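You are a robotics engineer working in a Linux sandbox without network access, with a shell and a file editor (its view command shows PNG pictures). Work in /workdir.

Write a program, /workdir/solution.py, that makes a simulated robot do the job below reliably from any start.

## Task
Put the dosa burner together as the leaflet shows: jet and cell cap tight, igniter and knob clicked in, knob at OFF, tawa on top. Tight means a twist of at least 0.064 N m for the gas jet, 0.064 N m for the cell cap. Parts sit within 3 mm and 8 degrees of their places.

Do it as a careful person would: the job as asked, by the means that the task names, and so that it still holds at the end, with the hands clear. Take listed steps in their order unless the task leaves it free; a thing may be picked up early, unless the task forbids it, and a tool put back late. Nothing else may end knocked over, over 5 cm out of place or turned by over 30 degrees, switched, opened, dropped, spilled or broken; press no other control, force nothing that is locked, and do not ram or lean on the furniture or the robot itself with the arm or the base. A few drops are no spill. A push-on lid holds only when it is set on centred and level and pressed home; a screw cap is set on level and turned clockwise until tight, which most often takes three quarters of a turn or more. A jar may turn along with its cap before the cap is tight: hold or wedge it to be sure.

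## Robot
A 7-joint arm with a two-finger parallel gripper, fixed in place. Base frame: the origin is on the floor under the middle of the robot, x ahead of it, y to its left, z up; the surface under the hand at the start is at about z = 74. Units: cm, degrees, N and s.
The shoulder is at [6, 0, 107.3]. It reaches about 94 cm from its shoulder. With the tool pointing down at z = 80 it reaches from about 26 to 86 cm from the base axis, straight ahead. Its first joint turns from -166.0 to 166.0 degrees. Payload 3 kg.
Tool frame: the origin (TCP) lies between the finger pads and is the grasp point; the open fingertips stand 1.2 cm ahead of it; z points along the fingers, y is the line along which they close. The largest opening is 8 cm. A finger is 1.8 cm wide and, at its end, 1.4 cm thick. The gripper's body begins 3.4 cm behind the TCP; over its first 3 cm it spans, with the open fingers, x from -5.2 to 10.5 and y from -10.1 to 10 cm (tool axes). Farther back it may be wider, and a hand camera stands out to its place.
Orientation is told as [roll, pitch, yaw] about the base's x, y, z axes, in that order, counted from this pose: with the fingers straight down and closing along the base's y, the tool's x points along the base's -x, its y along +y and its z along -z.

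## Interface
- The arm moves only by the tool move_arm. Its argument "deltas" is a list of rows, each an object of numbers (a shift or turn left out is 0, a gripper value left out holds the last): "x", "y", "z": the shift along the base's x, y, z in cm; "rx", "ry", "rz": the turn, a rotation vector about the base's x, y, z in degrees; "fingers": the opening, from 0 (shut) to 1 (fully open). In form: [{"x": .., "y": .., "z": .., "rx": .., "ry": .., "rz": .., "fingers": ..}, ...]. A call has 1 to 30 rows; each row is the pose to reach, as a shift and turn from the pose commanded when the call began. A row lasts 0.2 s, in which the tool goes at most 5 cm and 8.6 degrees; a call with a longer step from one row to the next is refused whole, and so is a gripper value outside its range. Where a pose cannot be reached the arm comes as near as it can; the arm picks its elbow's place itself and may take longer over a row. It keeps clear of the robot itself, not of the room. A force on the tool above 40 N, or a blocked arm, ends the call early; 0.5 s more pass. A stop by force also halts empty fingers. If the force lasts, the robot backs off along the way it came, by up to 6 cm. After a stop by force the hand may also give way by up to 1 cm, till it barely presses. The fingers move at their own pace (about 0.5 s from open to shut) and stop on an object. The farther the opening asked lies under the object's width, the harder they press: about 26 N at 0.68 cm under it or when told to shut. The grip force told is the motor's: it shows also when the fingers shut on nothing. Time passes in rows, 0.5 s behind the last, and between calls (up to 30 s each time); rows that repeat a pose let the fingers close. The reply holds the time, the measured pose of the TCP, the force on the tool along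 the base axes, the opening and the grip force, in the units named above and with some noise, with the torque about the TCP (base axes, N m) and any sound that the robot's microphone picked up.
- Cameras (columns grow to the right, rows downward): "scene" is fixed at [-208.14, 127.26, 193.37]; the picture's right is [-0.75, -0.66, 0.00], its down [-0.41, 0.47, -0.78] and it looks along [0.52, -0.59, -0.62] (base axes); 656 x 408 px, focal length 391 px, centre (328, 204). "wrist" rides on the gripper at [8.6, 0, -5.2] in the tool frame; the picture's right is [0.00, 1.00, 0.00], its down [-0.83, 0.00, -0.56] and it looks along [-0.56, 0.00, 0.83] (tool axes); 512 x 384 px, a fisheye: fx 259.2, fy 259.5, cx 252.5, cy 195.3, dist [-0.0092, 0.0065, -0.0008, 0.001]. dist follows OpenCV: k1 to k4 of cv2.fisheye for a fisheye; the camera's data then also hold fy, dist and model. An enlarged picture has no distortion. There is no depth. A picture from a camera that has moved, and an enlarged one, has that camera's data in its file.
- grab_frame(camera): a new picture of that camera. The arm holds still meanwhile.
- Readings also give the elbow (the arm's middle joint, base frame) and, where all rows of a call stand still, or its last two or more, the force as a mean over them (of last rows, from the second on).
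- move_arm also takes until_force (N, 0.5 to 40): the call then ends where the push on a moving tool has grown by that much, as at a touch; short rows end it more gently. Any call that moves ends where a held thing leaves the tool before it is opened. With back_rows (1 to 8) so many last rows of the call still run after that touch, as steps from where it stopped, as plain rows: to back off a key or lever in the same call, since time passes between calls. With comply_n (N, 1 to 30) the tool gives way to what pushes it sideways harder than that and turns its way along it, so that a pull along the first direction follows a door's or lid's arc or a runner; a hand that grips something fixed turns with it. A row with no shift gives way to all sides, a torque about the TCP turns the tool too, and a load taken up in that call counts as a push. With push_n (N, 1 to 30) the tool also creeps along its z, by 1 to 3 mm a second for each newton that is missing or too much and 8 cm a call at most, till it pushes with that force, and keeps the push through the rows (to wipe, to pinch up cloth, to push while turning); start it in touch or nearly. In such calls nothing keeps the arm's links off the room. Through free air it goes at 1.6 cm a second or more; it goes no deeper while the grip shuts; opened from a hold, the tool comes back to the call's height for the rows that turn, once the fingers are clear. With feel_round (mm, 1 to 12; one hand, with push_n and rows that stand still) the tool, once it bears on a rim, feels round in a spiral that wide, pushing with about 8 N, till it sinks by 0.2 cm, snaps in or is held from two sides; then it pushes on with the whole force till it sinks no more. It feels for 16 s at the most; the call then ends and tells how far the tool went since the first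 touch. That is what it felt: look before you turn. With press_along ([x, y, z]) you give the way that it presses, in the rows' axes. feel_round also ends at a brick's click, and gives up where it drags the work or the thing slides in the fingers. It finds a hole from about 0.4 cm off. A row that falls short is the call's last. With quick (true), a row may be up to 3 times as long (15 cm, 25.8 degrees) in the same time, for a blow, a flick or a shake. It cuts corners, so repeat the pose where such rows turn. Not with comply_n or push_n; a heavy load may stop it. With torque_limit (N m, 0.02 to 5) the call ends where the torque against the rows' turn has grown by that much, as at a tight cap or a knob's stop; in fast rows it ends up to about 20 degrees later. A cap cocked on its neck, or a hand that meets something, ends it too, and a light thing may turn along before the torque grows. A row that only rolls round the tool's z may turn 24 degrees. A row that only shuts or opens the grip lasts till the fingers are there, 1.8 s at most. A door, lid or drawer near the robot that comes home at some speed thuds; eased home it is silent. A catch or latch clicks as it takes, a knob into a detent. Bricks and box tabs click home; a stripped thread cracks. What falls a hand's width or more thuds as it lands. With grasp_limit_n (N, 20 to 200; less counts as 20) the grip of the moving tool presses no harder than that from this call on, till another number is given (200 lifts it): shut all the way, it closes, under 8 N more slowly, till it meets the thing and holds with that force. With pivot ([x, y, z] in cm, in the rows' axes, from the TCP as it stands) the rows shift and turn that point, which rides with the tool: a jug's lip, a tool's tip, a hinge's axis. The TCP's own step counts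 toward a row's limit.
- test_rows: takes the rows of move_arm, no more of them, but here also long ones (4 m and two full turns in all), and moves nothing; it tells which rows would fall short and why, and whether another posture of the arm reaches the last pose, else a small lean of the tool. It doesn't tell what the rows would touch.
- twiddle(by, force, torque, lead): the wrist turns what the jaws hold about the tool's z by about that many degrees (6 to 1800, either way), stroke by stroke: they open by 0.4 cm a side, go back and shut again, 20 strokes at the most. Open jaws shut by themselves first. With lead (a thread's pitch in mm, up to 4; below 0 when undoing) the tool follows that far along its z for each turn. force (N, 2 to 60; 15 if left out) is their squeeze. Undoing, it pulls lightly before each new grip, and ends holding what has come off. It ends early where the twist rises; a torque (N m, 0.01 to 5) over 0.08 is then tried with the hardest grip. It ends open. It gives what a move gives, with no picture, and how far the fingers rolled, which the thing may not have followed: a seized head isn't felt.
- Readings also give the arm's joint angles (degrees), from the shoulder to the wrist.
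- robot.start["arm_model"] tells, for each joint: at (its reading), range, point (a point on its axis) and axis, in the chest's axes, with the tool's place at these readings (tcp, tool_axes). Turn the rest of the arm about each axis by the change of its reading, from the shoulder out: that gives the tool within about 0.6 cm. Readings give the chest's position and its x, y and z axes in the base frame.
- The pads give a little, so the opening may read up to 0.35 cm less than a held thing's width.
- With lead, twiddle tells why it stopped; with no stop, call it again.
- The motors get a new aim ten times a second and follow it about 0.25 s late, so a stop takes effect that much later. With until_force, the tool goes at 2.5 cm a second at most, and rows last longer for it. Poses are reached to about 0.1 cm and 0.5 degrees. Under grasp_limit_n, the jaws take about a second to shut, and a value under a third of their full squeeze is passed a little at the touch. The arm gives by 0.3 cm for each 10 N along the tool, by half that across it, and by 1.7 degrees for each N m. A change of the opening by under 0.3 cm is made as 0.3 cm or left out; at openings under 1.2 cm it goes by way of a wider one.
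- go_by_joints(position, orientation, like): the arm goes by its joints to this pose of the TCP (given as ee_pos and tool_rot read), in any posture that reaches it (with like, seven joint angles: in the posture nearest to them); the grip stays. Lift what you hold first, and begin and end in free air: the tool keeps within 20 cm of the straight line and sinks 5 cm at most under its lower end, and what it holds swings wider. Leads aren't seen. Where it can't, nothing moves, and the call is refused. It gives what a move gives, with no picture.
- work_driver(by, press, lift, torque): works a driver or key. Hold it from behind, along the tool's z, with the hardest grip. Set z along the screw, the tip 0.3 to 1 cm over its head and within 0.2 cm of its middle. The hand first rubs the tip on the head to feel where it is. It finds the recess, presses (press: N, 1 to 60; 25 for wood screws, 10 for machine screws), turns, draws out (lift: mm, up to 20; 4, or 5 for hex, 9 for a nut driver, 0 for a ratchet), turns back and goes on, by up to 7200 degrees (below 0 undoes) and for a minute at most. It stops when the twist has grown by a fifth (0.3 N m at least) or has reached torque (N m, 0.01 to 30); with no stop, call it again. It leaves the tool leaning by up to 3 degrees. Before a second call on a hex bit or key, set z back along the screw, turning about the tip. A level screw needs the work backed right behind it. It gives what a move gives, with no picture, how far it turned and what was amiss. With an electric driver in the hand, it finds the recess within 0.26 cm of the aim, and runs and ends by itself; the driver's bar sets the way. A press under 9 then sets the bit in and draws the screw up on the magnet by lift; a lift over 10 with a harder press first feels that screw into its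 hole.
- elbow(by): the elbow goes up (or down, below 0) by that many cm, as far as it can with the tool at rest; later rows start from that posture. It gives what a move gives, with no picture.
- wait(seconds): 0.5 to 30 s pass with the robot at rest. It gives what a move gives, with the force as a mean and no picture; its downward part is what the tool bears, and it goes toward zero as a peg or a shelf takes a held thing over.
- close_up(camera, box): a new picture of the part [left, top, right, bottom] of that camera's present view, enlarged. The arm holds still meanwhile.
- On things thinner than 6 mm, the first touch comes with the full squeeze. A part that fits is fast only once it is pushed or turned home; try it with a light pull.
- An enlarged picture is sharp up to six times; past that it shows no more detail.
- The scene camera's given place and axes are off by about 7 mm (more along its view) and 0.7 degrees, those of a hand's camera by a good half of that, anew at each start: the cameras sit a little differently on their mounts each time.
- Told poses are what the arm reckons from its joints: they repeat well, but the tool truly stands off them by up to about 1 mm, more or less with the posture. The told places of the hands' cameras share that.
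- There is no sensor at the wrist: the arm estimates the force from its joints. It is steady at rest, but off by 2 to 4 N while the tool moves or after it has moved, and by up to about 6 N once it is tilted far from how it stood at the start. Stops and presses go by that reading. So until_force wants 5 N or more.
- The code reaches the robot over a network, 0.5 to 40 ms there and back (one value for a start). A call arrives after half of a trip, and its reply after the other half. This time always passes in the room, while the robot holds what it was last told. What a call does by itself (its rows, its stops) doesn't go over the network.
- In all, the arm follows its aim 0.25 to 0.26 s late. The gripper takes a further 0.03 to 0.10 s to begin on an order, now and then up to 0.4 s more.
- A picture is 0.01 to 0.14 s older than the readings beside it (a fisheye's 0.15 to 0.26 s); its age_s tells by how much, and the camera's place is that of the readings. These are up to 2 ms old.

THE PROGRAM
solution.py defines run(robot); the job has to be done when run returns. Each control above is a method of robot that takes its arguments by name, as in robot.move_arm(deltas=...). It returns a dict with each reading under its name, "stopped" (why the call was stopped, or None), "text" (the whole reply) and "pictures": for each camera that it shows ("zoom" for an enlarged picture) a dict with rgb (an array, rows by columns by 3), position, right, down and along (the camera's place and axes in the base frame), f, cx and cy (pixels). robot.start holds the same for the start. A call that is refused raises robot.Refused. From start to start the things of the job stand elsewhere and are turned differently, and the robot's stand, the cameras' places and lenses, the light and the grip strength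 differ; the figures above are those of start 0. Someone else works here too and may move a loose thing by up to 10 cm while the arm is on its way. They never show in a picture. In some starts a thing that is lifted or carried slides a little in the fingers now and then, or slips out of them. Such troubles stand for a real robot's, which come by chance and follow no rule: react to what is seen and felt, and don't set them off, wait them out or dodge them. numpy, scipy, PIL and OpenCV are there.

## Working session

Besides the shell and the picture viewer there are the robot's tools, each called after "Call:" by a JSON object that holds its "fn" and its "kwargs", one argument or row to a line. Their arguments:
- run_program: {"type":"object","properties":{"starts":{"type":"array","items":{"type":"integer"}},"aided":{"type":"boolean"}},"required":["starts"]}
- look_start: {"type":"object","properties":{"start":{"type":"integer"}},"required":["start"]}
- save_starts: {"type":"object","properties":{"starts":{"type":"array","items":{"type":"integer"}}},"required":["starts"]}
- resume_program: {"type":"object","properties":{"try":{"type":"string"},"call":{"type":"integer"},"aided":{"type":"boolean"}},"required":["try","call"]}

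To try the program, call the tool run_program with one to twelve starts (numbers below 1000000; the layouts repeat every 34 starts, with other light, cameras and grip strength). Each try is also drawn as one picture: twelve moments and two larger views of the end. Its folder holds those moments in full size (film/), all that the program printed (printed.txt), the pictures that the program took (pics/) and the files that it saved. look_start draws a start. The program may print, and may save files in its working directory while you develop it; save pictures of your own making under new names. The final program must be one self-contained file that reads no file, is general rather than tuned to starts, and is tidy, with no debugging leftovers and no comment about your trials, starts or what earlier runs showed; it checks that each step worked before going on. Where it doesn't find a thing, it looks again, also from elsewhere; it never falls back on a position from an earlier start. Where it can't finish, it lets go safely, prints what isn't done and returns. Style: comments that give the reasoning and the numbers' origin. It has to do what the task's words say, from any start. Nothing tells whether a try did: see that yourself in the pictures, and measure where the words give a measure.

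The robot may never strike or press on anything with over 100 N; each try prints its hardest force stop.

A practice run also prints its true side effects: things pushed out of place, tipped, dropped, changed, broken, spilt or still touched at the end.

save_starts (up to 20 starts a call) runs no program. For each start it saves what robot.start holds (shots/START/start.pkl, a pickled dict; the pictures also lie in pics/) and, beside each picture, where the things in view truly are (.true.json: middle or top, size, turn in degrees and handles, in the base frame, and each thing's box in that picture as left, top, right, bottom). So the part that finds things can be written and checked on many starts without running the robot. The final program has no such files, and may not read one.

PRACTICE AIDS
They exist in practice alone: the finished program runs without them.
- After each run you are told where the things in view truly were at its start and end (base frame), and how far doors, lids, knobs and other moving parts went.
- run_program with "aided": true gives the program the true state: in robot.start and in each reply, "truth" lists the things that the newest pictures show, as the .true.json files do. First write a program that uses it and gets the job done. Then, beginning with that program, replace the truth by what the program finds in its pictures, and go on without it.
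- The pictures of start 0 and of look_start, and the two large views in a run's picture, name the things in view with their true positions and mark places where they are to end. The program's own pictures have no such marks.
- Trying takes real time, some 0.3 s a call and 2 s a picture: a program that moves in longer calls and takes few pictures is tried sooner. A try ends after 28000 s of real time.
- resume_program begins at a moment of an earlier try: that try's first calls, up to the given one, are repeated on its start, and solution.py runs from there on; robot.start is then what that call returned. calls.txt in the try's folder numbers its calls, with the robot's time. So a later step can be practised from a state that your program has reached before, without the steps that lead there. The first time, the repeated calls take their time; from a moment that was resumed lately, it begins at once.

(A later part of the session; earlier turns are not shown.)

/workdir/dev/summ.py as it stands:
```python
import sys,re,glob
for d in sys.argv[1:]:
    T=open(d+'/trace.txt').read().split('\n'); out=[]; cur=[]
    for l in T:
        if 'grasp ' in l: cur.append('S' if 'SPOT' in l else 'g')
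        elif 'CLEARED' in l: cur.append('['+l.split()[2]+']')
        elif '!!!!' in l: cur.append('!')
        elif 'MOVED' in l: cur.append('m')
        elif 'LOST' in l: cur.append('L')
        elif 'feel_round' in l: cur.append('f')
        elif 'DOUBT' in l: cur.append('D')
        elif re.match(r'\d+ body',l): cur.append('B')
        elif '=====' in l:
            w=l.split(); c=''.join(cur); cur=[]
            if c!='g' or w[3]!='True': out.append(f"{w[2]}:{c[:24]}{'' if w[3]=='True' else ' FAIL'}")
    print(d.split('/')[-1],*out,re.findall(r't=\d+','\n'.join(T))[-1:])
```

Call:
{"fn": "run_program", "kwargs": {
  "starts": [103,92,93,95,96,97,98,99,100,179,116,118],
  "aided": true
}}

```text
start 103: the program ran to its end; ended at 906 s after 537 calls; force stops 0; side effects: none; picture: runs/039_start103/film.png
truly, at the start (base frame, cm): steel burner body middle [50.6, 40.6, 78.7], turned -43.0 degrees; drip pan middle [14.8, 60.2, 75.7], turned 161.0 degrees; burner cup middle [40.7, 56.7, 76.3], turned -178.0 degrees; flame ring middle [32.1, 49.5, 75.8], turned -45.0 degrees; burner top middle [22.8, 45.1, 75.7], turned 0.0 degrees; round pan stand middle [32.7, 71.6, 78.0], turned -45.0 degrees; igniter cell middle [73.1, 10.6, 77.5], turned -47.0 degrees; black iron tawa middle [71.8, 22.4, 77.4], turned -137.0 degrees; gas jet middle [27.8, 52.5, 75.7], turned 118.0 degrees; spark igniter middle [45.7, 65.8, 75.6], turned 123.0 degrees; gas knob middle [67.2, 6.0, 76.2], turned -47.0 degrees; cell cap middle [56.4, 19.0, 75.9], turned -47.0 degrees; parts board middle [29.7, 61.5, 75.1], turned -45.0 degrees
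truly, at the end (base frame, cm): steel burner body middle [50.6, 40.4, 78.7], turned -43.0 degrees; drip pan middle [51.5, 41.5, 81.9], turned -43.0 degrees; round pan stand middle [51.6, 41.4, 84.2], turned -134.0 degrees; black iron tawa middle [52.5, 34.9, 89.6], turned -82.0 degrees; gas knob middle [48.5, 27.5, 82.7], turned -42.0 degrees; cell cap middle [37.9, 37.3, 82.1], turned -90.0 degrees
the burner is assembled

start 92: the program ran to its end; ended at 1000 s after 641 calls; force stops 0; side effects: none; picture: runs/039_start92/film.png
truly, at the start (base frame, cm): steel burner body middle [48.0, 46.4, 78.7], turned -44.0 degrees; drip pan middle [13.5, 64.3, 75.7], turned -39.0 degrees; burner cup middle [34.6, 60.7, 76.3], turned -44.0 degrees; flame ring middle [26.9, 57.0, 75.8], turned 136.0 degrees; burner top middle [18.2, 48.8, 75.7], turned -162.0 degrees; round pan stand middle [28.9, 76.6, 78.0], turned -44.0 degrees; igniter cell middle [71.8, 13.4, 77.5], turned -39.0 degrees; black iron tawa middle [68.9, 24.9, 77.4], turned -129.0 degrees; gas jet middle [29.4, 62.5, 75.7], turned -44.0 degrees; spark igniter middle [41.5, 69.5, 75.6], turned -151.0 degrees; gas knob middle [66.5, 8.0, 76.2], turned -39.0 degrees; cell cap middle [54.1, 19.4, 75.9], turned -39.0 degrees
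truly, at the end (base frame, cm): steel burner body middle [47.9, 46.2, 78.7], turned -43.0 degrees; drip pan middle [48.9, 47.2, 81.9], turned -43.0 degrees; black iron tawa middle [49.9, 40.5, 89.6], turned -83.0 degrees; gas knob middle [45.7, 33.3, 82.7], turned -44.0 degrees; cell cap middle [35.2, 43.1, 82.1], turned 29.0 degrees
jet: it is no longer where it was
the burner is assembled

start 93: the program ran to its end; ended at 874 s after 537 calls; force stops 0; side effects: none; picture: runs/039_start93/film.png
truly, at the start (base frame, cm): steel burner body middle [36.9, 42.0, 78.7], turned -46.0 degrees; drip pan middle [2.6, 62.6, 75.7], turned 177.0 degrees; burner cup middle [27.2, 58.9, 76.3], turned -47.0 degrees; flame ring middle [21.8, 52.6, 75.8], turned -148.0 degrees; burner top middle [13.7, 46.7, 75.7], turned 134.0 degrees; round pan stand middle [22.9, 78.0, 78.0], turned 114.0 degrees; igniter cell middle [61.5, 13.6, 77.5], turned -48.0 degrees; black iron tawa middle [60.5, 25.4, 77.4], turned -138.0 degrees; gas jet middle [20.1, 59.6, 75.7], turned 67.0 degrees; spark igniter middle [33.9, 70.0, 75.6], turned -153.0 degrees; cell cap middle [45.0, 22.3, 75.9], turned -48.0 degrees
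truly, at the end (base frame, cm): steel burner body middle [36.9, 41.9, 78.7], turned -46.0 degrees; drip pan middle [37.9, 42.9, 81.9], turned -45.0 degrees; round pan stand middle [37.8, 42.8, 84.2], turned 134.0 degrees; black iron tawa middle [38.4, 36.4, 89.6], turned -85.0 degrees; gas knob middle [34.1, 29.2, 82.7], turned -46.0 degrees; cell cap middle [24.0, 39.5, 82.1], turned -88.0 degrees
the burner is assembled

start 95: the program ran to its end; ended at 1039 s after 676 calls; force stops 0; side effects: none; picture: runs/039_start95/film.png
truly, at the start (base frame, cm): steel burner body middle [55.4, 30.4, 78.7], turned -44.0 degrees; drip pan middle [18.0, 46.1, 75.7], turned 21.0 degrees; burner cup middle [40.0, 44.2, 76.3], turned -48.0 degrees; flame ring middle [33.7, 38.5, 75.8], turned -48.0 degrees; burner top middle [26.7, 34.7, 75.7], turned 71.0 degrees; round pan stand middle [34.7, 63.1, 78.0], turned -61.0 degrees; igniter cell middle [76.8, -3.1, 77.5], turned -53.0 degrees; black iron tawa middle [76.7, 8.7, 77.4], turned -143.0 degrees; gas jet middle [35.0, 46.4, 75.7], turned -48.0 degrees; spark igniter middle [44.0, 50.9, 75.6], turned -175.0 degrees; gas knob middle [70.3, -7.1, 76.2], turned -53.0 degrees; cell cap middle [61.1, 7.0, 75.9], turned -53.0 degrees; parts board middle [31.9, 50.6, 75.1], turned -48.0 degrees
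truly, at the end (base frame, cm): steel burner body middle [55.4, 30.3, 78.7], turned -43.0 degrees; drip pan middle [56.3, 31.4, 81.9], turned -45.0 degrees; round pan stand middle [56.4, 31.3, 84.2], turned -134.0 degrees; black iron tawa middle [57.2, 24.8, 89.6], turned -83.0 degrees; gas knob middle [53.1, 17.5, 82.7], turned -43.0 degrees; cell cap middle [42.6, 27.4, 82.1], turned -106.0 degrees
top: it is no longer where it was
cap: it sits too askew in the fingers to be screwed on
stand: the arm stopped on its way: stopped in row 4: the held thing left the tool; the commanded pose is now the measured one
the burner is assembled

start 96: the program ran to its end; ended at 989 s after 613 calls; force stops 0; side effects: none; picture: runs/039_start96/film.png
truly, at the start (base frame, cm): steel burner body middle [51.3, 42.8, 78.7], turned -43.0 degrees; drip pan middle [18.9, 62.6, 75.7], turned 37.0 degrees; burner cup middle [40.3, 59.3, 76.3], turned -46.0 degrees; flame ring middle [34.1, 53.3, 75.8], turned -46.0 degrees; burner top middle [28.6, 47.5, 75.7], turned -46.0 degrees; round pan stand middle [33.3, 76.8, 78.0], turned 124.0 degrees; igniter cell middle [77.1, 12.7, 77.5], turned -45.0 degrees; black iron tawa middle [75.4, 24.4, 77.4], turned -135.0 degrees; gas jet middle [35.2, 61.3, 75.7], turned -46.0 degrees; spark igniter middle [50.7, 68.0, 75.6], turned -145.0 degrees; gas knob middle [71.2, 7.9, 76.2], turned -45.0 degrees; cell cap middle [60.1, 20.6, 75.9], turned -45.0 degrees
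truly, at the end (base frame, cm): steel burner body middle [51.3, 42.7, 78.7], turned -43.0 degrees; drip pan middle [52.2, 43.7, 81.9], turned -44.0 degrees; black iron tawa middle [53.1, 37.2, 89.6], turned -83.0 degrees; gas knob middle [49.1, 29.8, 82.7], turned -44.0 degrees; cell cap middle [38.6, 39.6, 82.1], turned -83.0 degrees
ring: the arm stopped on its way: stopped in row 6: the held thing left the tool; the commanded pose is now the measured one
the burner is assembled

start 97: the program ran to its end; ended at 1006 s after 642 calls; force stops 0; side effects: none; picture: runs/039_start97/film.png
truly, at the start (base frame, cm): steel burner body middle [48.9, 46.1, 78.7], turned -49.0 degrees; drip pan middle [12.8, 60.6, 75.7], turned 34.0 degrees; burner cup middle [34.9, 62.0, 76.3], turned -41.0 degrees; flame ring middle [29.3, 55.5, 75.8], turned -41.0 degrees; burner top middle [24.0, 45.8, 75.7], turned -48.0 degrees; round pan stand middle [28.2, 77.5, 78.0], turned -41.0 degrees; igniter cell middle [70.7, 13.7, 77.5], turned -42.0 degrees; black iron tawa middle [68.4, 25.4, 77.4], turned -132.0 degrees; spark igniter middle [40.6, 71.8, 75.6], turned -161.0 degrees; gas knob middle [65.2, 8.6, 76.2], turned -42.0 degrees; cell cap middle [53.3, 20.6, 75.9], turned -42.0 degrees; parts board middle [68.0, 24.9, 75.1], turned -42.0 degrees
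truly, at the end (base frame, cm): steel burner body middle [49.0, 46.1, 78.7], turned -49.0 degrees; drip pan middle [50.1, 47.0, 81.9], turned -50.0 degrees; burner cup middle [34.9, 62.0, 76.3], turned -41.0 degrees; flame ring middle [29.3, 55.5, 75.8], turned -41.0 degrees; burner top middle [24.0, 45.8, 75.7], turned -48.0 degrees; round pan stand middle [28.2, 77.5, 78.0], turned -41.0 degrees; black iron tawa middle [68.4, 25.4, 77.4], turned -132.0 degrees; gas jet middle [50.1, 47.0, 83.5], turned -128.0 degrees; cell cap middle [53.3, 20.6, 75.9], turned -42.0 degrees; parts board middle [26.0, 67.3, 75.1], turned -41.0 degrees
igniter: it is no longer where it was
igniter: it is nowhere to be seen
igniter: it is nowhere to be seen
not done: igniter, cup, ring, top, cell, cap, knob, stand, tawa

start 98: the program ran to its end; ended at 1002 s after 602 calls; force stops 0; side effects: none; picture: runs/039_start98/film.png
truly, at the start (base frame, cm): steel burner body middle [49.4, 31.6, 78.7], turned -42.0 degrees; drip pan middle [14.2, 51.3, 75.7], turned 12.0 degrees; burner cup middle [38.2, 48.5, 76.3], turned -45.0 degrees; flame ring middle [32.1, 42.4, 75.8], turned -45.0 degrees; burner top middle [28.1, 35.4, 75.7], turned 88.0 degrees; round pan stand middle [32.7, 64.5, 78.0], turned -45.0 degrees; igniter cell middle [75.4, 2.9, 77.5], turned -42.0 degrees; black iron tawa middle [73.0, 14.5, 77.4], turned -132.0 degrees; gas jet middle [33.0, 50.4, 75.7], turned -45.0 degrees; spark igniter middle [48.7, 56.9, 75.6], turned -115.0 degrees; gas knob middle [69.8, -2.2, 76.2], turned -42.0 degrees; cell cap middle [58.0, 9.8, 75.9], turned -42.0 degrees
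truly, at the end (base frame, cm): steel burner body middle [49.3, 31.6, 78.7], turned -42.0 degrees; drip pan middle [50.2, 32.6, 81.9], turned -43.0 degrees; burner cup middle [50.3, 32.7, 83.1], turned -110.0 degrees; round pan stand middle [50.4, 32.7, 84.2], turned -132.0 degrees; black iron tawa middle [51.3, 26.1, 89.6], turned -81.0 degrees; gas knob middle [47.3, 18.7, 82.7], turned -43.0 degrees; cell cap middle [36.6, 28.4, 82.1], turned -94.0 degrees
igniter: it is no longer where it was
the burner is assembled

start 99: the program ran to its end; ended at 853 s after 531 calls; force stops 0; side effects: none; picture: runs/039_start99/film.png
truly, at the start (base frame, cm): steel burner body middle [46.0, 50.3, 78.7], turned -45.0 degrees; drip pan middle [7.9, 68.8, 75.7], turned 149.0 degrees; burner cup middle [33.9, 65.2, 76.3], turned -45.0 degrees; flame ring middle [27.8, 59.1, 75.8], turned -45.0 degrees; burner top middle [19.0, 54.9, 75.7], turned 0.0 degrees; round pan stand middle [28.3, 81.1, 78.0], turned -45.0 degrees; igniter cell middle [67.1, 20.9, 77.5], turned -45.0 degrees; black iron tawa middle [65.4, 32.7, 77.4], turned -135.0 degrees; gas jet middle [19.3, 63.0, 75.7], turned -69.0 degrees; spark igniter middle [42.1, 68.4, 75.6], turned -141.0 degrees; gas knob middle [61.3, 16.1, 76.2], turned -45.0 degrees; cell cap middle [50.1, 28.6, 75.9], turned -45.0 degrees; parts board middle [64.9, 32.2, 75.1], turned -45.0 degrees
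truly, at the end (base frame, cm): steel burner body middle [46.0, 50.3, 78.7], turned -45.0 degrees; drip pan middle [47.1, 51.2, 81.9], turned -46.0 degrees; round pan stand middle [47.1, 51.3, 84.2], turned -45.0 degrees; black iron tawa middle [47.8, 44.7, 89.6], turned -84.0 degrees; gas knob middle [43.4, 37.5, 82.7], turned -46.0 degrees; cell cap middle [33.2, 47.6, 82.1], turned -106.0 degrees
the burner is assembled

start 100: the program ran to its end; ended at 1139 s after 715 calls; force stops 0; side effects: none; picture: runs/039_start100/film.png
truly, at the start (base frame, cm): steel burner body middle [57.0, 40.3, 78.7], turned -48.0 degrees; drip pan middle [21.4, 62.3, 75.7], turned 21.0 degrees; burner cup middle [43.2, 56.5, 76.3], turned -52.0 degrees; flame ring middle [36.4, 51.2, 75.8], turned -52.0 degrees; burner top middle [27.5, 47.5, 75.7], turned -90.0 degrees; round pan stand middle [39.8, 73.0, 78.0], turned -52.0 degrees; igniter cell middle [82.2, 10.8, 77.5], turned -44.0 degrees; black iron tawa middle [80.2, 22.5, 77.4], turned -134.0 degrees; gas jet middle [38.4, 59.0, 75.7], turned -52.0 degrees; spark igniter middle [52.3, 58.9, 75.6], turned -137.0 degrees; gas knob middle [76.5, 5.9, 76.2], turned -44.0 degrees; cell cap middle [65.0, 18.2, 75.9], turned -44.0 degrees; parts board middle [35.6, 63.4, 75.1], turned -52.0 degrees
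truly, at the end (base frame, cm): steel burner body middle [56.9, 40.2, 78.7], turned -48.0 degrees; drip pan middle [57.9, 41.2, 81.9], turned -47.0 degrees; burner cup middle [57.9, 41.2, 83.1], turned -108.0 degrees; flame ring middle [58.0, 41.2, 84.6], turned 5.0 degrees; burner top middle [58.0, 41.2, 85.5], turned -123.0 degrees; round pan stand middle [58.0, 41.1, 84.2], turned -138.0 degrees; black iron tawa middle [80.2, 22.5, 77.4], turned -134.0 degrees; spark igniter middle [61.1, 44.0, 83.0], turned -7.0 degrees; gas knob middle [53.6, 27.6, 82.7], turned -48.0 degrees; cell cap middle [44.0, 38.3, 82.1], turned -88.0 degrees; parts board middle [79.8, 22.1, 75.1], turned -44.0 degrees
igniter: the pose is out of reach
tawa: it is no longer where it was
tawa: it is no longer where it was
tawa: it is no longer where it was
tawa: it is no longer where it was
tawa: it is no longer where it was
tawa: it is no longer where it was
tawa: it is no longer where it was
tawa: it is no longer where it was
tawa: it is no longer where it was
tawa: it is no longer where it was
tawa: it is no longer where it was
tawa: it is no longer where it was
tawa: it is no longer where it was
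tawa: it is no longer where it was
tawa: it is no longer where it was
tawa: it is no longer where it was
not done: tawa

start 179: the program ran to its end; ended at 998 s after 607 calls; force stops 0; side effects: none; picture: runs/039_start179/film.png
truly, at the start (base frame, cm): steel burner body middle [50.0, 47.3, 78.7], turned -46.0 degrees; drip pan middle [18.5, 65.6, 75.7], turned -45.0 degrees; burner cup middle [39.5, 63.6, 76.3], turned -174.0 degrees; flame ring middle [32.1, 56.6, 75.8], turned -45.0 degrees; burner top middle [27.9, 48.4, 75.7], turned 120.0 degrees; round pan stand middle [32.7, 78.6, 78.0], turned -45.0 degrees; igniter cell middle [72.8, 17.5, 77.5], turned -47.0 degrees; black iron tawa middle [71.4, 29.2, 77.4], turned -137.0 degrees; gas jet middle [29.2, 61.4, 75.7], turned 125.0 degrees; spark igniter middle [49.3, 67.8, 75.6], turned -136.0 degrees; gas knob middle [66.8, 12.8, 76.2], turned -47.0 degrees; cell cap middle [56.1, 25.8, 75.9], turned -47.0 degrees
truly, at the end (base frame, cm): steel burner body middle [50.0, 47.3, 78.7], turned -45.0 degrees; drip pan middle [51.0, 48.3, 81.9], turned -45.0 degrees; round pan stand middle [51.0, 48.3, 84.2], turned -46.0 degrees; black iron tawa middle [51.7, 41.8, 89.6], turned -85.0 degrees; gas knob middle [47.3, 34.5, 82.7], turned -46.0 degrees; cell cap middle [37.2, 44.8, 82.1], turned -81.0 degrees
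igniter: it is no longer where it was
ring: the arm stopped on its way: stopped in row 4: the held thing left the tool; the commanded pose is now the measured one
the burner is assembled

start 116: the program ran to its end; ended at 995 s after 617 calls; force stops 0; side effects: none; picture: runs/039_start116/film.png
truly, at the start (base frame, cm): steel burner body middle [50.9, 41.7, 78.7], turned -46.0 degrees; drip pan middle [14.8, 60.2, 75.7], turned -5.0 degrees; burner cup middle [38.1, 56.4, 76.3], turned -48.0 degrees; flame ring middle [31.7, 50.7, 75.8], turned -48.0 degrees; burner top middle [25.9, 45.2, 75.7], turned -48.0 degrees; round pan stand middle [30.8, 75.4, 78.0], turned -140.0 degrees; igniter cell middle [71.8, 8.6, 77.5], turned -48.0 degrees; black iron tawa middle [70.8, 20.4, 77.4], turned -138.0 degrees; gas jet middle [33.8, 62.8, 75.7], turned -49.0 degrees; spark igniter middle [41.4, 64.0, 75.6], turned -20.0 degrees; gas knob middle [65.8, 4.1, 76.2], turned -48.0 degrees; cell cap middle [55.3, 17.3, 75.9], turned -48.0 degrees; parts board middle [30.0, 62.9, 75.1], turned -48.0 degrees
truly, at the end (base frame, cm): steel burner body middle [50.7, 41.5, 78.7], turned -46.0 degrees; black iron tawa middle [52.2, 36.0, 89.6], turned -85.0 degrees; gas knob middle [47.8, 28.8, 82.7], turned -47.0 degrees; cell cap middle [37.9, 39.2, 82.1], turned -67.0 degrees
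tawa: the arm stopped on its way: stopped in row 16: the held thing left the tool; the commanded pose is now the measured one
the burner is assembled

start 118: the program ran to its end; ended at 878 s after 549 calls; force stops 0; side effects: none; picture: runs/039_start118/film.png
truly, at the start (base frame, cm): steel burner body middle [60.4, 44.5, 78.7], turned -44.0 degrees; drip pan middle [23.2, 62.6, 75.7], turned 25.0 degrees; burner cup middle [48.8, 59.1, 76.3], turned -45.0 degrees; flame ring middle [42.7, 53.0, 75.8], turned -45.0 degrees; burner top middle [34.6, 48.3, 75.7], turned 117.0 degrees; round pan stand middle [43.3, 75.1, 78.0], turned -45.0 degrees; black iron tawa middle [82.3, 23.2, 77.4], turned -134.0 degrees; gas jet middle [43.6, 61.0, 75.7], turned -45.0 degrees; spark igniter middle [56.3, 62.4, 75.6], turned -62.0 degrees
truly, at the end (base frame, cm): steel burner body middle [60.4, 44.2, 78.7], turned -44.0 degrees; drip pan middle [61.3, 45.3, 81.9], turned -44.0 degrees; round pan stand middle [61.3, 45.3, 84.2], turned -134.0 degrees; black iron tawa middle [62.1, 38.7, 89.6], turned -83.0 degrees; gas knob middle [57.9, 31.4, 82.7], turned -46.0 degrees; cell cap middle [47.6, 41.5, 82.1], turned 23.0 degrees
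the burner is assembled
```

```bash
cd /workdir && python3 dev/summ.py runs/039_*; cut -c1-220 runs/039_start97/trace.txt | head -90
```

```text
039_start100 jet:BSg igniter:g!g knob:gf ['t=854']
039_start103 jet:Bg igniter:Sg knob:gf ['t=906']
039_start116 jet:Bg igniter:Sgf top:g!L knob: stand:Bg ['t=995']
039_start118 jet:BSg cup:gf knob:gf ['t=878']
039_start179 jet:BS!Lg igniter:Sg ring:g!Lg knob:gf ['t=998']
039_start92 jet:B[cup]g!Lg igniter:Sg knob:gf tawa:gg ['t=1000']
039_start93 jet:Bgm igniter:Sgf knob:gf ['t=874']
039_start95 jet:Bg igniter:Sg top:g!Lg cap:g!g top:g!L knob: ['t=1038']
039_start96 jet:BLLLLLg igniter:Sg ring:g!Lg ['t=989']
039_start97 jet:Bg ['t=257']
039_start98 jet:BLLLg igniter:S!LSgf knob:gf ['t=1002']
039_start99 jet:BSg knob:gf ['t=852']
34 body True (array([49.99, 47.03, 81.25]), -49.1) [-0.8   0.08 -0.34  0.34 -0.18  0.15] [-0.   -0.03]
41 survey cup[-21.  -2.] cap[ 22. -15.] knob[ 39. -14.] ring[-20. -10.] jet[-26.  -5.] cell[39. -6.] stand[-37.   3.] igniter[-25.   7.] tawa[28.  6.] pan[-34. -19.] top[-16. -21.] MISSING set() boards [28.57 -0.88] 7.1 
      43 go_by_joints [21.3, -35.1, 43.2, 135.0, 24.2, 73.3, -20.9] -> [70.4, -24.5, 1.7, 136.1, 0.9, 68.2, -0.7]
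51 exam igniter [-25.53   7.59  -5.55] tilt 89.4 yaw -113.9 m 0.67 w 7.4 T [-24.9   9.1  -6.2] 90 -112 twist 2 cpu 1 
      holder igniter [-22.66   7.38  -6.25]
58 exam jet [-25.8   -4.67  -6.19] tilt 0.5 yaw 49.1 m 0.45 w 4.8 T [-25.8  -4.6  -6.2] 0 8 twist 3 cpu 1 
      grasp 1.5 (0, 0) askew [0. 0. 0.] twist 68 lean 0 open 2.9 cost 0.0 room 0.90 sunk 0.00 seat cpu 0
61 look2 jet [0.01 0.03 0.02] m 0.26
73 inhand jet  [0.02 0.01 0.01] [ 0.01 -0.31  0.01] m 0.50 w 1.48
77   lower True [ 0.06 -0.03  1.84] tilt 0.1 yaw -45.0 twist -4 lean 0
      78 twiddle 360.0 84.39 None 
      79 twiddle 360.0 84.23 None 
      80 twiddle 323.0 84.15 the twist at the wrist rose to the torque asked for 
88 exam jet [ 0.01 -0.02  1.57] tilt 0.7 yaw 49.0 m 0.48 w 5.2 T [ 0.  -0.   1.5] 0 -79 twist 3 cpu 1 SEATED
88 ===== jet True t=213
95 exam pan [-34.65 -19.19  -6.24] tilt 0.4 yaw 83.9 m 0.52 w 9.5 T [-34.7 -19.3  -6.2] 0 83 twist 3 cpu 1 
      grasp 5.7 (0, 0) askew [0. 0. 0.] twist 46 lean 0 open 7.1 cost 0.0 room 3.00 sunk 0.00 seat cpu 0
98 look2 pan [-0.   -0.    0.01] m 0.37
110 inhand pan  [-0.03 -0.02 -0.06] [-0.15  0.33 -0.02] m 0.26 w 5.65
114   lower True [ 0.01 -0.02  0.02] tilt 0.2 yaw -0.2 twist -1 lean 1
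125 exam pan [ 0.02  0.01 -0.04] tilt 0.2 yaw 0.9 m 0.26 w 4.4 T [ 0.  0. -0.] 0 -1 twist 3 cpu 17 SEATED
125 ===== pan True t=257
132 exam igniter [-25.39   7.47  -5.57] tilt 89.6 yaw -113.8 m 0.66 w 7.2 T [-24.7   9.   -6.5] 90 -24 twist 2 cpu 1 
      grasp 3.4 (5, 0) askew [0. 0. 0.] twist 43 lean 5 open 4.7 cost 1.3 room 1.28 sunk 0.02 SPOT cpu 7
138 look2 igniter [ 0.11  0.   -0.  ] m 0.03
138 !!!! igniter: it is no longer where it was
148 exam igniter [-21.73   6.29  -6.11] tilt 90.8 yaw -40.4 m 0.18 w 0.9 T [-23.7  -0.8  -6.5] 90 157 twist 2 cpu 5 
148 LOST igniter [-25.39   7.47  -5.57]
151 spots igniter 0.16[-2.3  8.5 -0. ]0 0.14[-6.2 -5.1  0.6]90 0.08[-19.4  -2.2  -6.3]0 0.04[-19.2  -0.4  -6.2]0 T [-23.7  -0.8  -6.5] 90 157 cpu 1
158 exam igniter [-3.55  9.19  2.82] tilt 115.1 yaw 110.3 m 0.18 w 1.4 T [-23.7  -0.8  -6.5] 90 157 twist 3 cpu 4 
158 LOST igniter [-2.35  8.53 -0.04]
165 exam igniter [-3.55 -7.35  2.41] tilt 135.3 yaw -156.6 m 0.13 w 0.9  twist 3 cpu 4 
165 LOST igniter [-6.2  -5.06  0.57]
168 spots igniter 0.30[ 0.9 21.4 -6.7]90 0.23[10.3 -0.   0.6]90 0.19[ 2.2 -0.3  0.6]90 0.18[ 4.7 23.3 -6.7]90  cpu 1
175 exam igniter [ 1.   21.05 -6.26] tilt 40.9 yaw -81.1 m 0.30 w 2.8  twist 2 cpu 3 
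175 LOST igniter [ 0.87 21.44 -6.68]
183 exam igniter [7.22 0.69 0.93] tilt 96.5 yaw -169.9 m 0.14 w 0.9  twist 2 cpu 3 
183 LOST igniter [10.3  -0.02  0.58]
186 spots igniter 0.27[ 2.9 -6.2  0.6]90 0.27[-0.2 21.6 -6.7]90 0.20[ 4.8 24.  -6.7]90 0.13[ 4.3 15.3 -6.7]90  cpu 1
193 exam igniter [ 5.51 -7.53  2.97] tilt 152.8 yaw -171.7 m 0.12 w 1.0  twist 3 cpu 3 
193 LOST igniter [ 2.92 -6.16  0.58]
200 exam igniter [ 4.45 23.07 -4.12] tilt 116.4 yaw -53.6 m 0.33 w 3.3  twist 2 cpu 2 
200 LOST igniter [ 4.83 24.   -6.66]
203 spots igniter 0.25[ 1.4 21.1 -6.7]90 0.17[17.9 24.3 -7.2]0 0.17[ -8.6 -16.1   0.6]90 0.11[ 15.5 -13.9  -7.2]0  cpu 1
210 exam igniter [18.02 21.97 -5.3 ] tilt 125.5 yaw -46.4 m 0.24 w 2.2  twist 2 cpu 3 
210 LOST igniter [17.9  24.25 -7.25]
217 exam igniter [ -7.65 -13.9    2.17] tilt 104.3 yaw 99.9 m 0.16 w 1.4  twist 3 cpu 4 
217 LOST igniter [ -8.63 -16.07   0.57]
220 spots igniter 0.32[ 0.7 21.4 -6.7]90 0.19[ 2.6 21.6 -6.7]90 0.13[-12.6   0.2   0.6]90 0.11[-19.5  -1.2  -6.3]0 T [-23.7  -0.8  -6.5] 90 157 cpu 1
227 exam igniter [ 1.09 21.08 -6.43] tilt 52.3 yaw -82.1 m 0.35 w 3.4 T [-23.7  -0.8  -6.5] 90 157 twist 2 cpu 3 
227 LOST igniter [ 2.58 21.57 -6.68]
235 exam igniter [-12.49  -2.35   4.11] tilt 150.7 yaw -50.8 m 0.09 w 0.7  twist 2 cpu 4 
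235 LOST igniter [-12.62   0.19   0.58]
238 spots igniter 0.23[-18.5 -29.6  -6.7]90 0.16[-18.5 -29.6  -6.7]90 0.15[ -5.4 -16.3   0.6]90 0.14[-27.4 -30.3  -6.7]90  cpu 1
245 exam igniter [-19.83 -32.44  -5.19] tilt 89.6 yaw -86.1 m 0.09 w 0.8 T [-23.7  -0.8  -6.5] 90 157 twist 4 cpu 3 
245 LOST igniter [-18.54 -29.6   -6.67]
252 exam igniter [-19.69 -32.48  -5.05] tilt 89.9 yaw -86.2 m 0.09 w 0.8 T [-23.7  -0.8  -6.5] 90 157 twist 4 cpu 3 
252 LOST igniter [-18.55 -29.6   -6.67]
256 spots igniter 0.24[ 0.1 -2.1  0.6]90 0.23[ 0.1 21.9 -7.2]0 0.21[ 0.3 10.6  0.6]90 0.19[ 4.6 23.4 -6.7]90  cpu 1
263 exam igniter [ 0.54 -0.72  3.44] tilt 137.3 yaw -130.6 m 0.31 w 2.8  twist 2 cpu 3 
263 LOST igniter [ 0.15 -2.12  0.59]
270 exam igniter [-0.63  6.97  3.07] tilt 154.2 yaw 68.8 m 0.20 w 1.7  twist 46 cpu 3 
270 LOST igniter [ 0.27 10.58  0.58]
273 spots igniter 0.22[-0.6 23.5 -6.6]90 0.21[ 38.1 -12.3  -5.7]90 0.19[ -5.1 -27.   -6.7]90 0.17[  3.9 -16.1   0.6]90  cpu 1
280 exam igniter [ 0.73 22.02 -7.42] tilt 50.8 yaw -87.0 m 0.29 w 2.7  twist 2 cpu 3 
280 LOST igniter [-0.56 23.53 -6.64]
289 exam igniter [ 37.7  -12.71  -5.96] tilt 27.9 yaw 169.6 m 0.43 w 3.0  twist 132 cpu 3 
289 LOST igniter [ 38.11 -12.34  -5.67]
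292 spots igniter 0.25[ 2.6 11.   0.6]90 0.20[ 41.6 -14.1  -5.7]90 0.16[ -8.5 -16.6   0.6]90 0.04[-1.9 21.5 -7.2]0  cpu 1
299 exam igniter [-0.18  6.85  2.02] tilt 87.7 yaw -113.5 m 0.13 w 0.9  twist 2 cpu 3 
299 LOST igniter [ 2.63 11.01  0.59]
306 exam igniter [ 39.75 -12.47  -2.82] tilt 138.8 yaw -154.4 m 0.26 w 2.3  twist 89 cpu 3 
306 LOST igniter [ 41.63 -14.07  -5.68]
309 spots igniter 0.22[-1.  24.1 -6.7]90 0.18[ 56.5 -22.9  -7.3]0 0.18[  7.4 -13.4   0.6]90 0.15[ 20.4 -28.   -6.7]90  cpu 1
316 exam igniter [ 55.82 -25.12  -6.13] tilt 1.3 yaw 49.1 m 0.11 w 0.7  twist 3 cpu 3 
316 LOST igniter [ 56.46 -22.94  -7.25]
323 exam igniter [  7.01 -16.46  -0.43] tilt 0.6 yaw 49.1 m 0.21 w 1.8  twist 3 cpu 4 
323 LOST igniter [  7.38 -13.38   0.57]
326 spots igniter 0.24[-0.1 21.9 -7.2]0 0.23[ 0.2 -2.4  0.6]90 0.16[-16.6  13.1  -7.3]0 0.15[ 4.8 22.3 -7.2]0  cpu 1
333 exam igniter [-18.53  13.49  -7.92] tilt 2.0 yaw 49.1 m 0.07 w 0.5  twist 2 cpu 6 
333 LOST igniter [-16.58  13.14  -7.3 ]
340 exam igniter [ 3.95 21.39 -6.54] tilt 52.3 yaw -87.4 m 0.31 w 2.9  twist 2 cpu 3 
340 LOST igniter [ 4.81 22.34 -7.24]
343 spots igniter 0.25[-1.1 22.9 -6.7]90 0.19[20.8 22.6 -6.6]90 0.18[21.7 25.8 -6.6]90 0.14[ 40.9 -26.6  -6.7]90  cpu 1
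350 exam igniter [18.77 22.01 -6.17] tilt 52.0 yaw -87.6 m 0.30 w 2.6  twist 2 cpu 3 
350 LOST igniter [20.84 22.64 -6.65]
358 exam igniter [22.76 23.75 -5.67] tilt 116.1 yaw -50.0 m 0.25 w 2.4  twist 2 cpu 3 
358 LOST igniter [21.69 25.79 -6.64]
362 spots igniter 0.19[22.7 25.5 -6.6]90 0.17[15.  22.1 -6.6]90 0.17[ 9.4 22.7 -7.2]0 0.16[  9.6 -16.4   0.6]90  cpu 2
369 exam igniter [12.27 21.37 -5.62] tilt 89.7 yaw -132.6 m 0.20 w 1.9  twist 2 cpu 4 
```

```bash
cd /workdir && grep -n -i "tawa\|igniter" runs/039_start100/trace.txt | cut -c1-220 | head -50; ls runs/039_start100 | grep tawa | head
```

```text
2:41 survey cap[ 22. -10.] jet[-26.  -3.] knob[ 39. -10.] cell[39. -2.] ring[-22.  -9.] tawa[28. 11.] pan[-40. -13.] cup[-21.  -1.] top[-25. -19.] igniter[-17.   6.] stand[-36.   8.] MISSING set() boards [28.8   3.39] 4.
3:48 exam igniter [-16.92   5.82  -5.62] tilt 90.0 yaw -87.1 m 0.65 w 7.3 T [-17.    7.6  -6.2] 90 -89 twist 2 cpu 1 
4:      holder igniter [-20.73   8.3   -6.25]
6:52 look2 igniter [ 0.05 -0.   -0.03] m 0.67
8:77 exam igniter [ -0.72 -10.75   0.58] tilt 90.4 yaw 107.6 m 0.59 w 6.2 T [ -0.2 -12.3  -0.2] 90 -163 twist 3 cpu 1 
26:158 exam igniter [ -0.72 -10.72   0.6 ] tilt 90.2 yaw 107.7 m 0.61 w 6.4 T [ -0.2 -12.3  -0.2] 90 -163 twist 3 cpu 1 
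28:170 look2 igniter [0.09 0.02 0.03] m 0.32
29:172 !!!! igniter: the pose is out of reach
31:185 exam igniter [ -0.71 -10.75   0.59] tilt 90.2 yaw 107.6 m 0.62 w 6.4 T [ -0.2 -12.3  -0.2] 90 -163 twist 3 cpu 1 
33:197 look2 igniter [ 0.01 -0.   -0.  ] m 0.36
37:214 inhand igniter  [ 0.02 -0.05 -0.05] [-0.04  2.68 -1.73] m 0.58 w 1.09
39:229 exam igniter [0.04 4.37 0.2 ] tilt 0.1 yaw 48.1 m 0.55 w 5.9 T [0.  4.4 0.2] 0 41 twist 2 cpu 1 SEATED
43:246 exam igniter [0.03 4.39 0.1 ] tilt 0.3 yaw 48.1 m 0.52 w 5.5 T [0.  4.4 0. ] 0 41 twist 3 cpu 1 SEATED
44:246 ===== igniter True t=410
108:531 exam tawa [28.25 10.65 -6.29] tilt 0.4 yaw -86.5 m 0.38 w 3.2 T [28.3 10.7 -6.2] 0 -86 twist 3 cpu 6 
110:534 look2 tawa [ 0.   -0.   -0.03] m 0.14
111:534 !!!! tawa: it is no longer where it was
112:543 exam tawa [28.23 10.68 -6.32] tilt 0.4 yaw -86.4 m 0.37 w 3.2 T [28.3 10.7 -6.2] 0 -86 twist 3 cpu 5 
114:546 look2 tawa [ 0.    0.   -0.06] m 0.11
115:546 !!!! tawa: it is no longer where it was
116:555 exam tawa [28.26 10.67 -6.3 ] tilt 0.4 yaw -86.4 m 0.38 w 3.2 T [28.3 10.7 -6.2] 0 -86 twist 2 cpu 5 
118:558 look2 tawa [ 0.01  0.   -0.03] m 0.11
119:558 !!!! tawa: it is no longer where it was
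120:567 exam tawa [28.26 10.66 -6.31] tilt 0.4 yaw -86.4 m 0.37 w 3.1 T [28.3 10.7 -6.2] 0 -86 twist 3 cpu 5 
122:570 look2 tawa [ 0.   -0.   -0.04] m 0.11
123:570 !!!! tawa: it is no longer where it was
124:579 exam tawa [28.24 10.65 -6.3 ] tilt 0.4 yaw -86.5 m 0.36 w 3.0 T [28.3 10.7 -6.2] 0 -86 twist 2 cpu 5 
126:582 look2 tawa [ 0.    0.   -0.04] m 0.13
127:582 !!!! tawa: it is no longer where it was
128:591 exam tawa [28.25 10.67 -6.29] tilt 0.4 yaw -86.5 m 0.37 w 3.2 T [28.3 10.7 -6.2] 0 -86 twist 2 cpu 5 
130:594 look2 tawa [ 0.   -0.01 -0.02] m 0.13
131:594 !!!! tawa: it is no longer where it was
132:603 exam tawa [28.24 10.67 -6.32] tilt 0.4 yaw -86.5 m 0.38 w 3.2 T [28.3 10.7 -6.2] 0 -86 twist 3 cpu 5 
134:606 look2 tawa [ 0.01  0.   -0.05] m 0.13
135:606 !!!! tawa: it is no longer where it was
136:615 exam tawa [28.25 10.66 -6.31] tilt 0.4 yaw -86.4 m 0.36 w 3.1 T [28.3 10.7 -6.2] 0 -86 twist 2 cpu 5 
138:618 look2 tawa [ 0.01  0.01 -0.05] m 0.13
139:618 !!!! tawa: it is no longer where it was
140:627 exam tawa [28.24 10.68 -6.31] tilt 0.4 yaw -86.5 m 0.37 w 3.1 T [28.3 10.7 -6.2] 0 -86 twist 2 cpu 5 
142:630 look2 tawa [ 0.   -0.   -0.05] m 0.12
143:630 !!!! tawa: it is no longer where it was
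144:639 exam tawa [28.26 10.67 -6.31] tilt 0.4 yaw -86.5 m 0.37 w 3.1 T [28.3 10.7 -6.2] 0 -86 twist 3 cpu 5 
146:642 look2 tawa [ 0.01 -0.   -0.05] m 0.09
147:642 !!!! tawa: it is no longer where it was
148:651 exam tawa [28.23 10.67 -6.31] tilt 0.4 yaw -86.4 m 0.35 w 2.9 T [28.3 10.7 -6.2] 0 -86 twist 3 cpu 5 
150:654 look2 tawa [ 0.01  0.   -0.05] m 0.08
151:654 !!!! tawa: it is no longer where it was
152:663 exam tawa [28.25 10.65 -6.3 ] tilt 0.4 yaw -86.5 m 0.37 w 3.2 T [28.3 10.7 -6.2] 0 -86 twist 2 cpu 5 
154:666 look2 tawa [ 0.    0.   -0.03] m 0.12
155:666 !!!! tawa: it is no longer where it was
d531_exam_tawa.jpg
d531_exam_tawa.pkl
d534_look2_tawa.jpg
d534_look2_tawa.pkl
d543_exam_tawa.jpg
d543_exam_tawa.pkl
d546_look2_tawa.jpg
d546_look2_tawa.pkl
d555_exam_tawa.jpg
d555_exam_tawa.pkl
```

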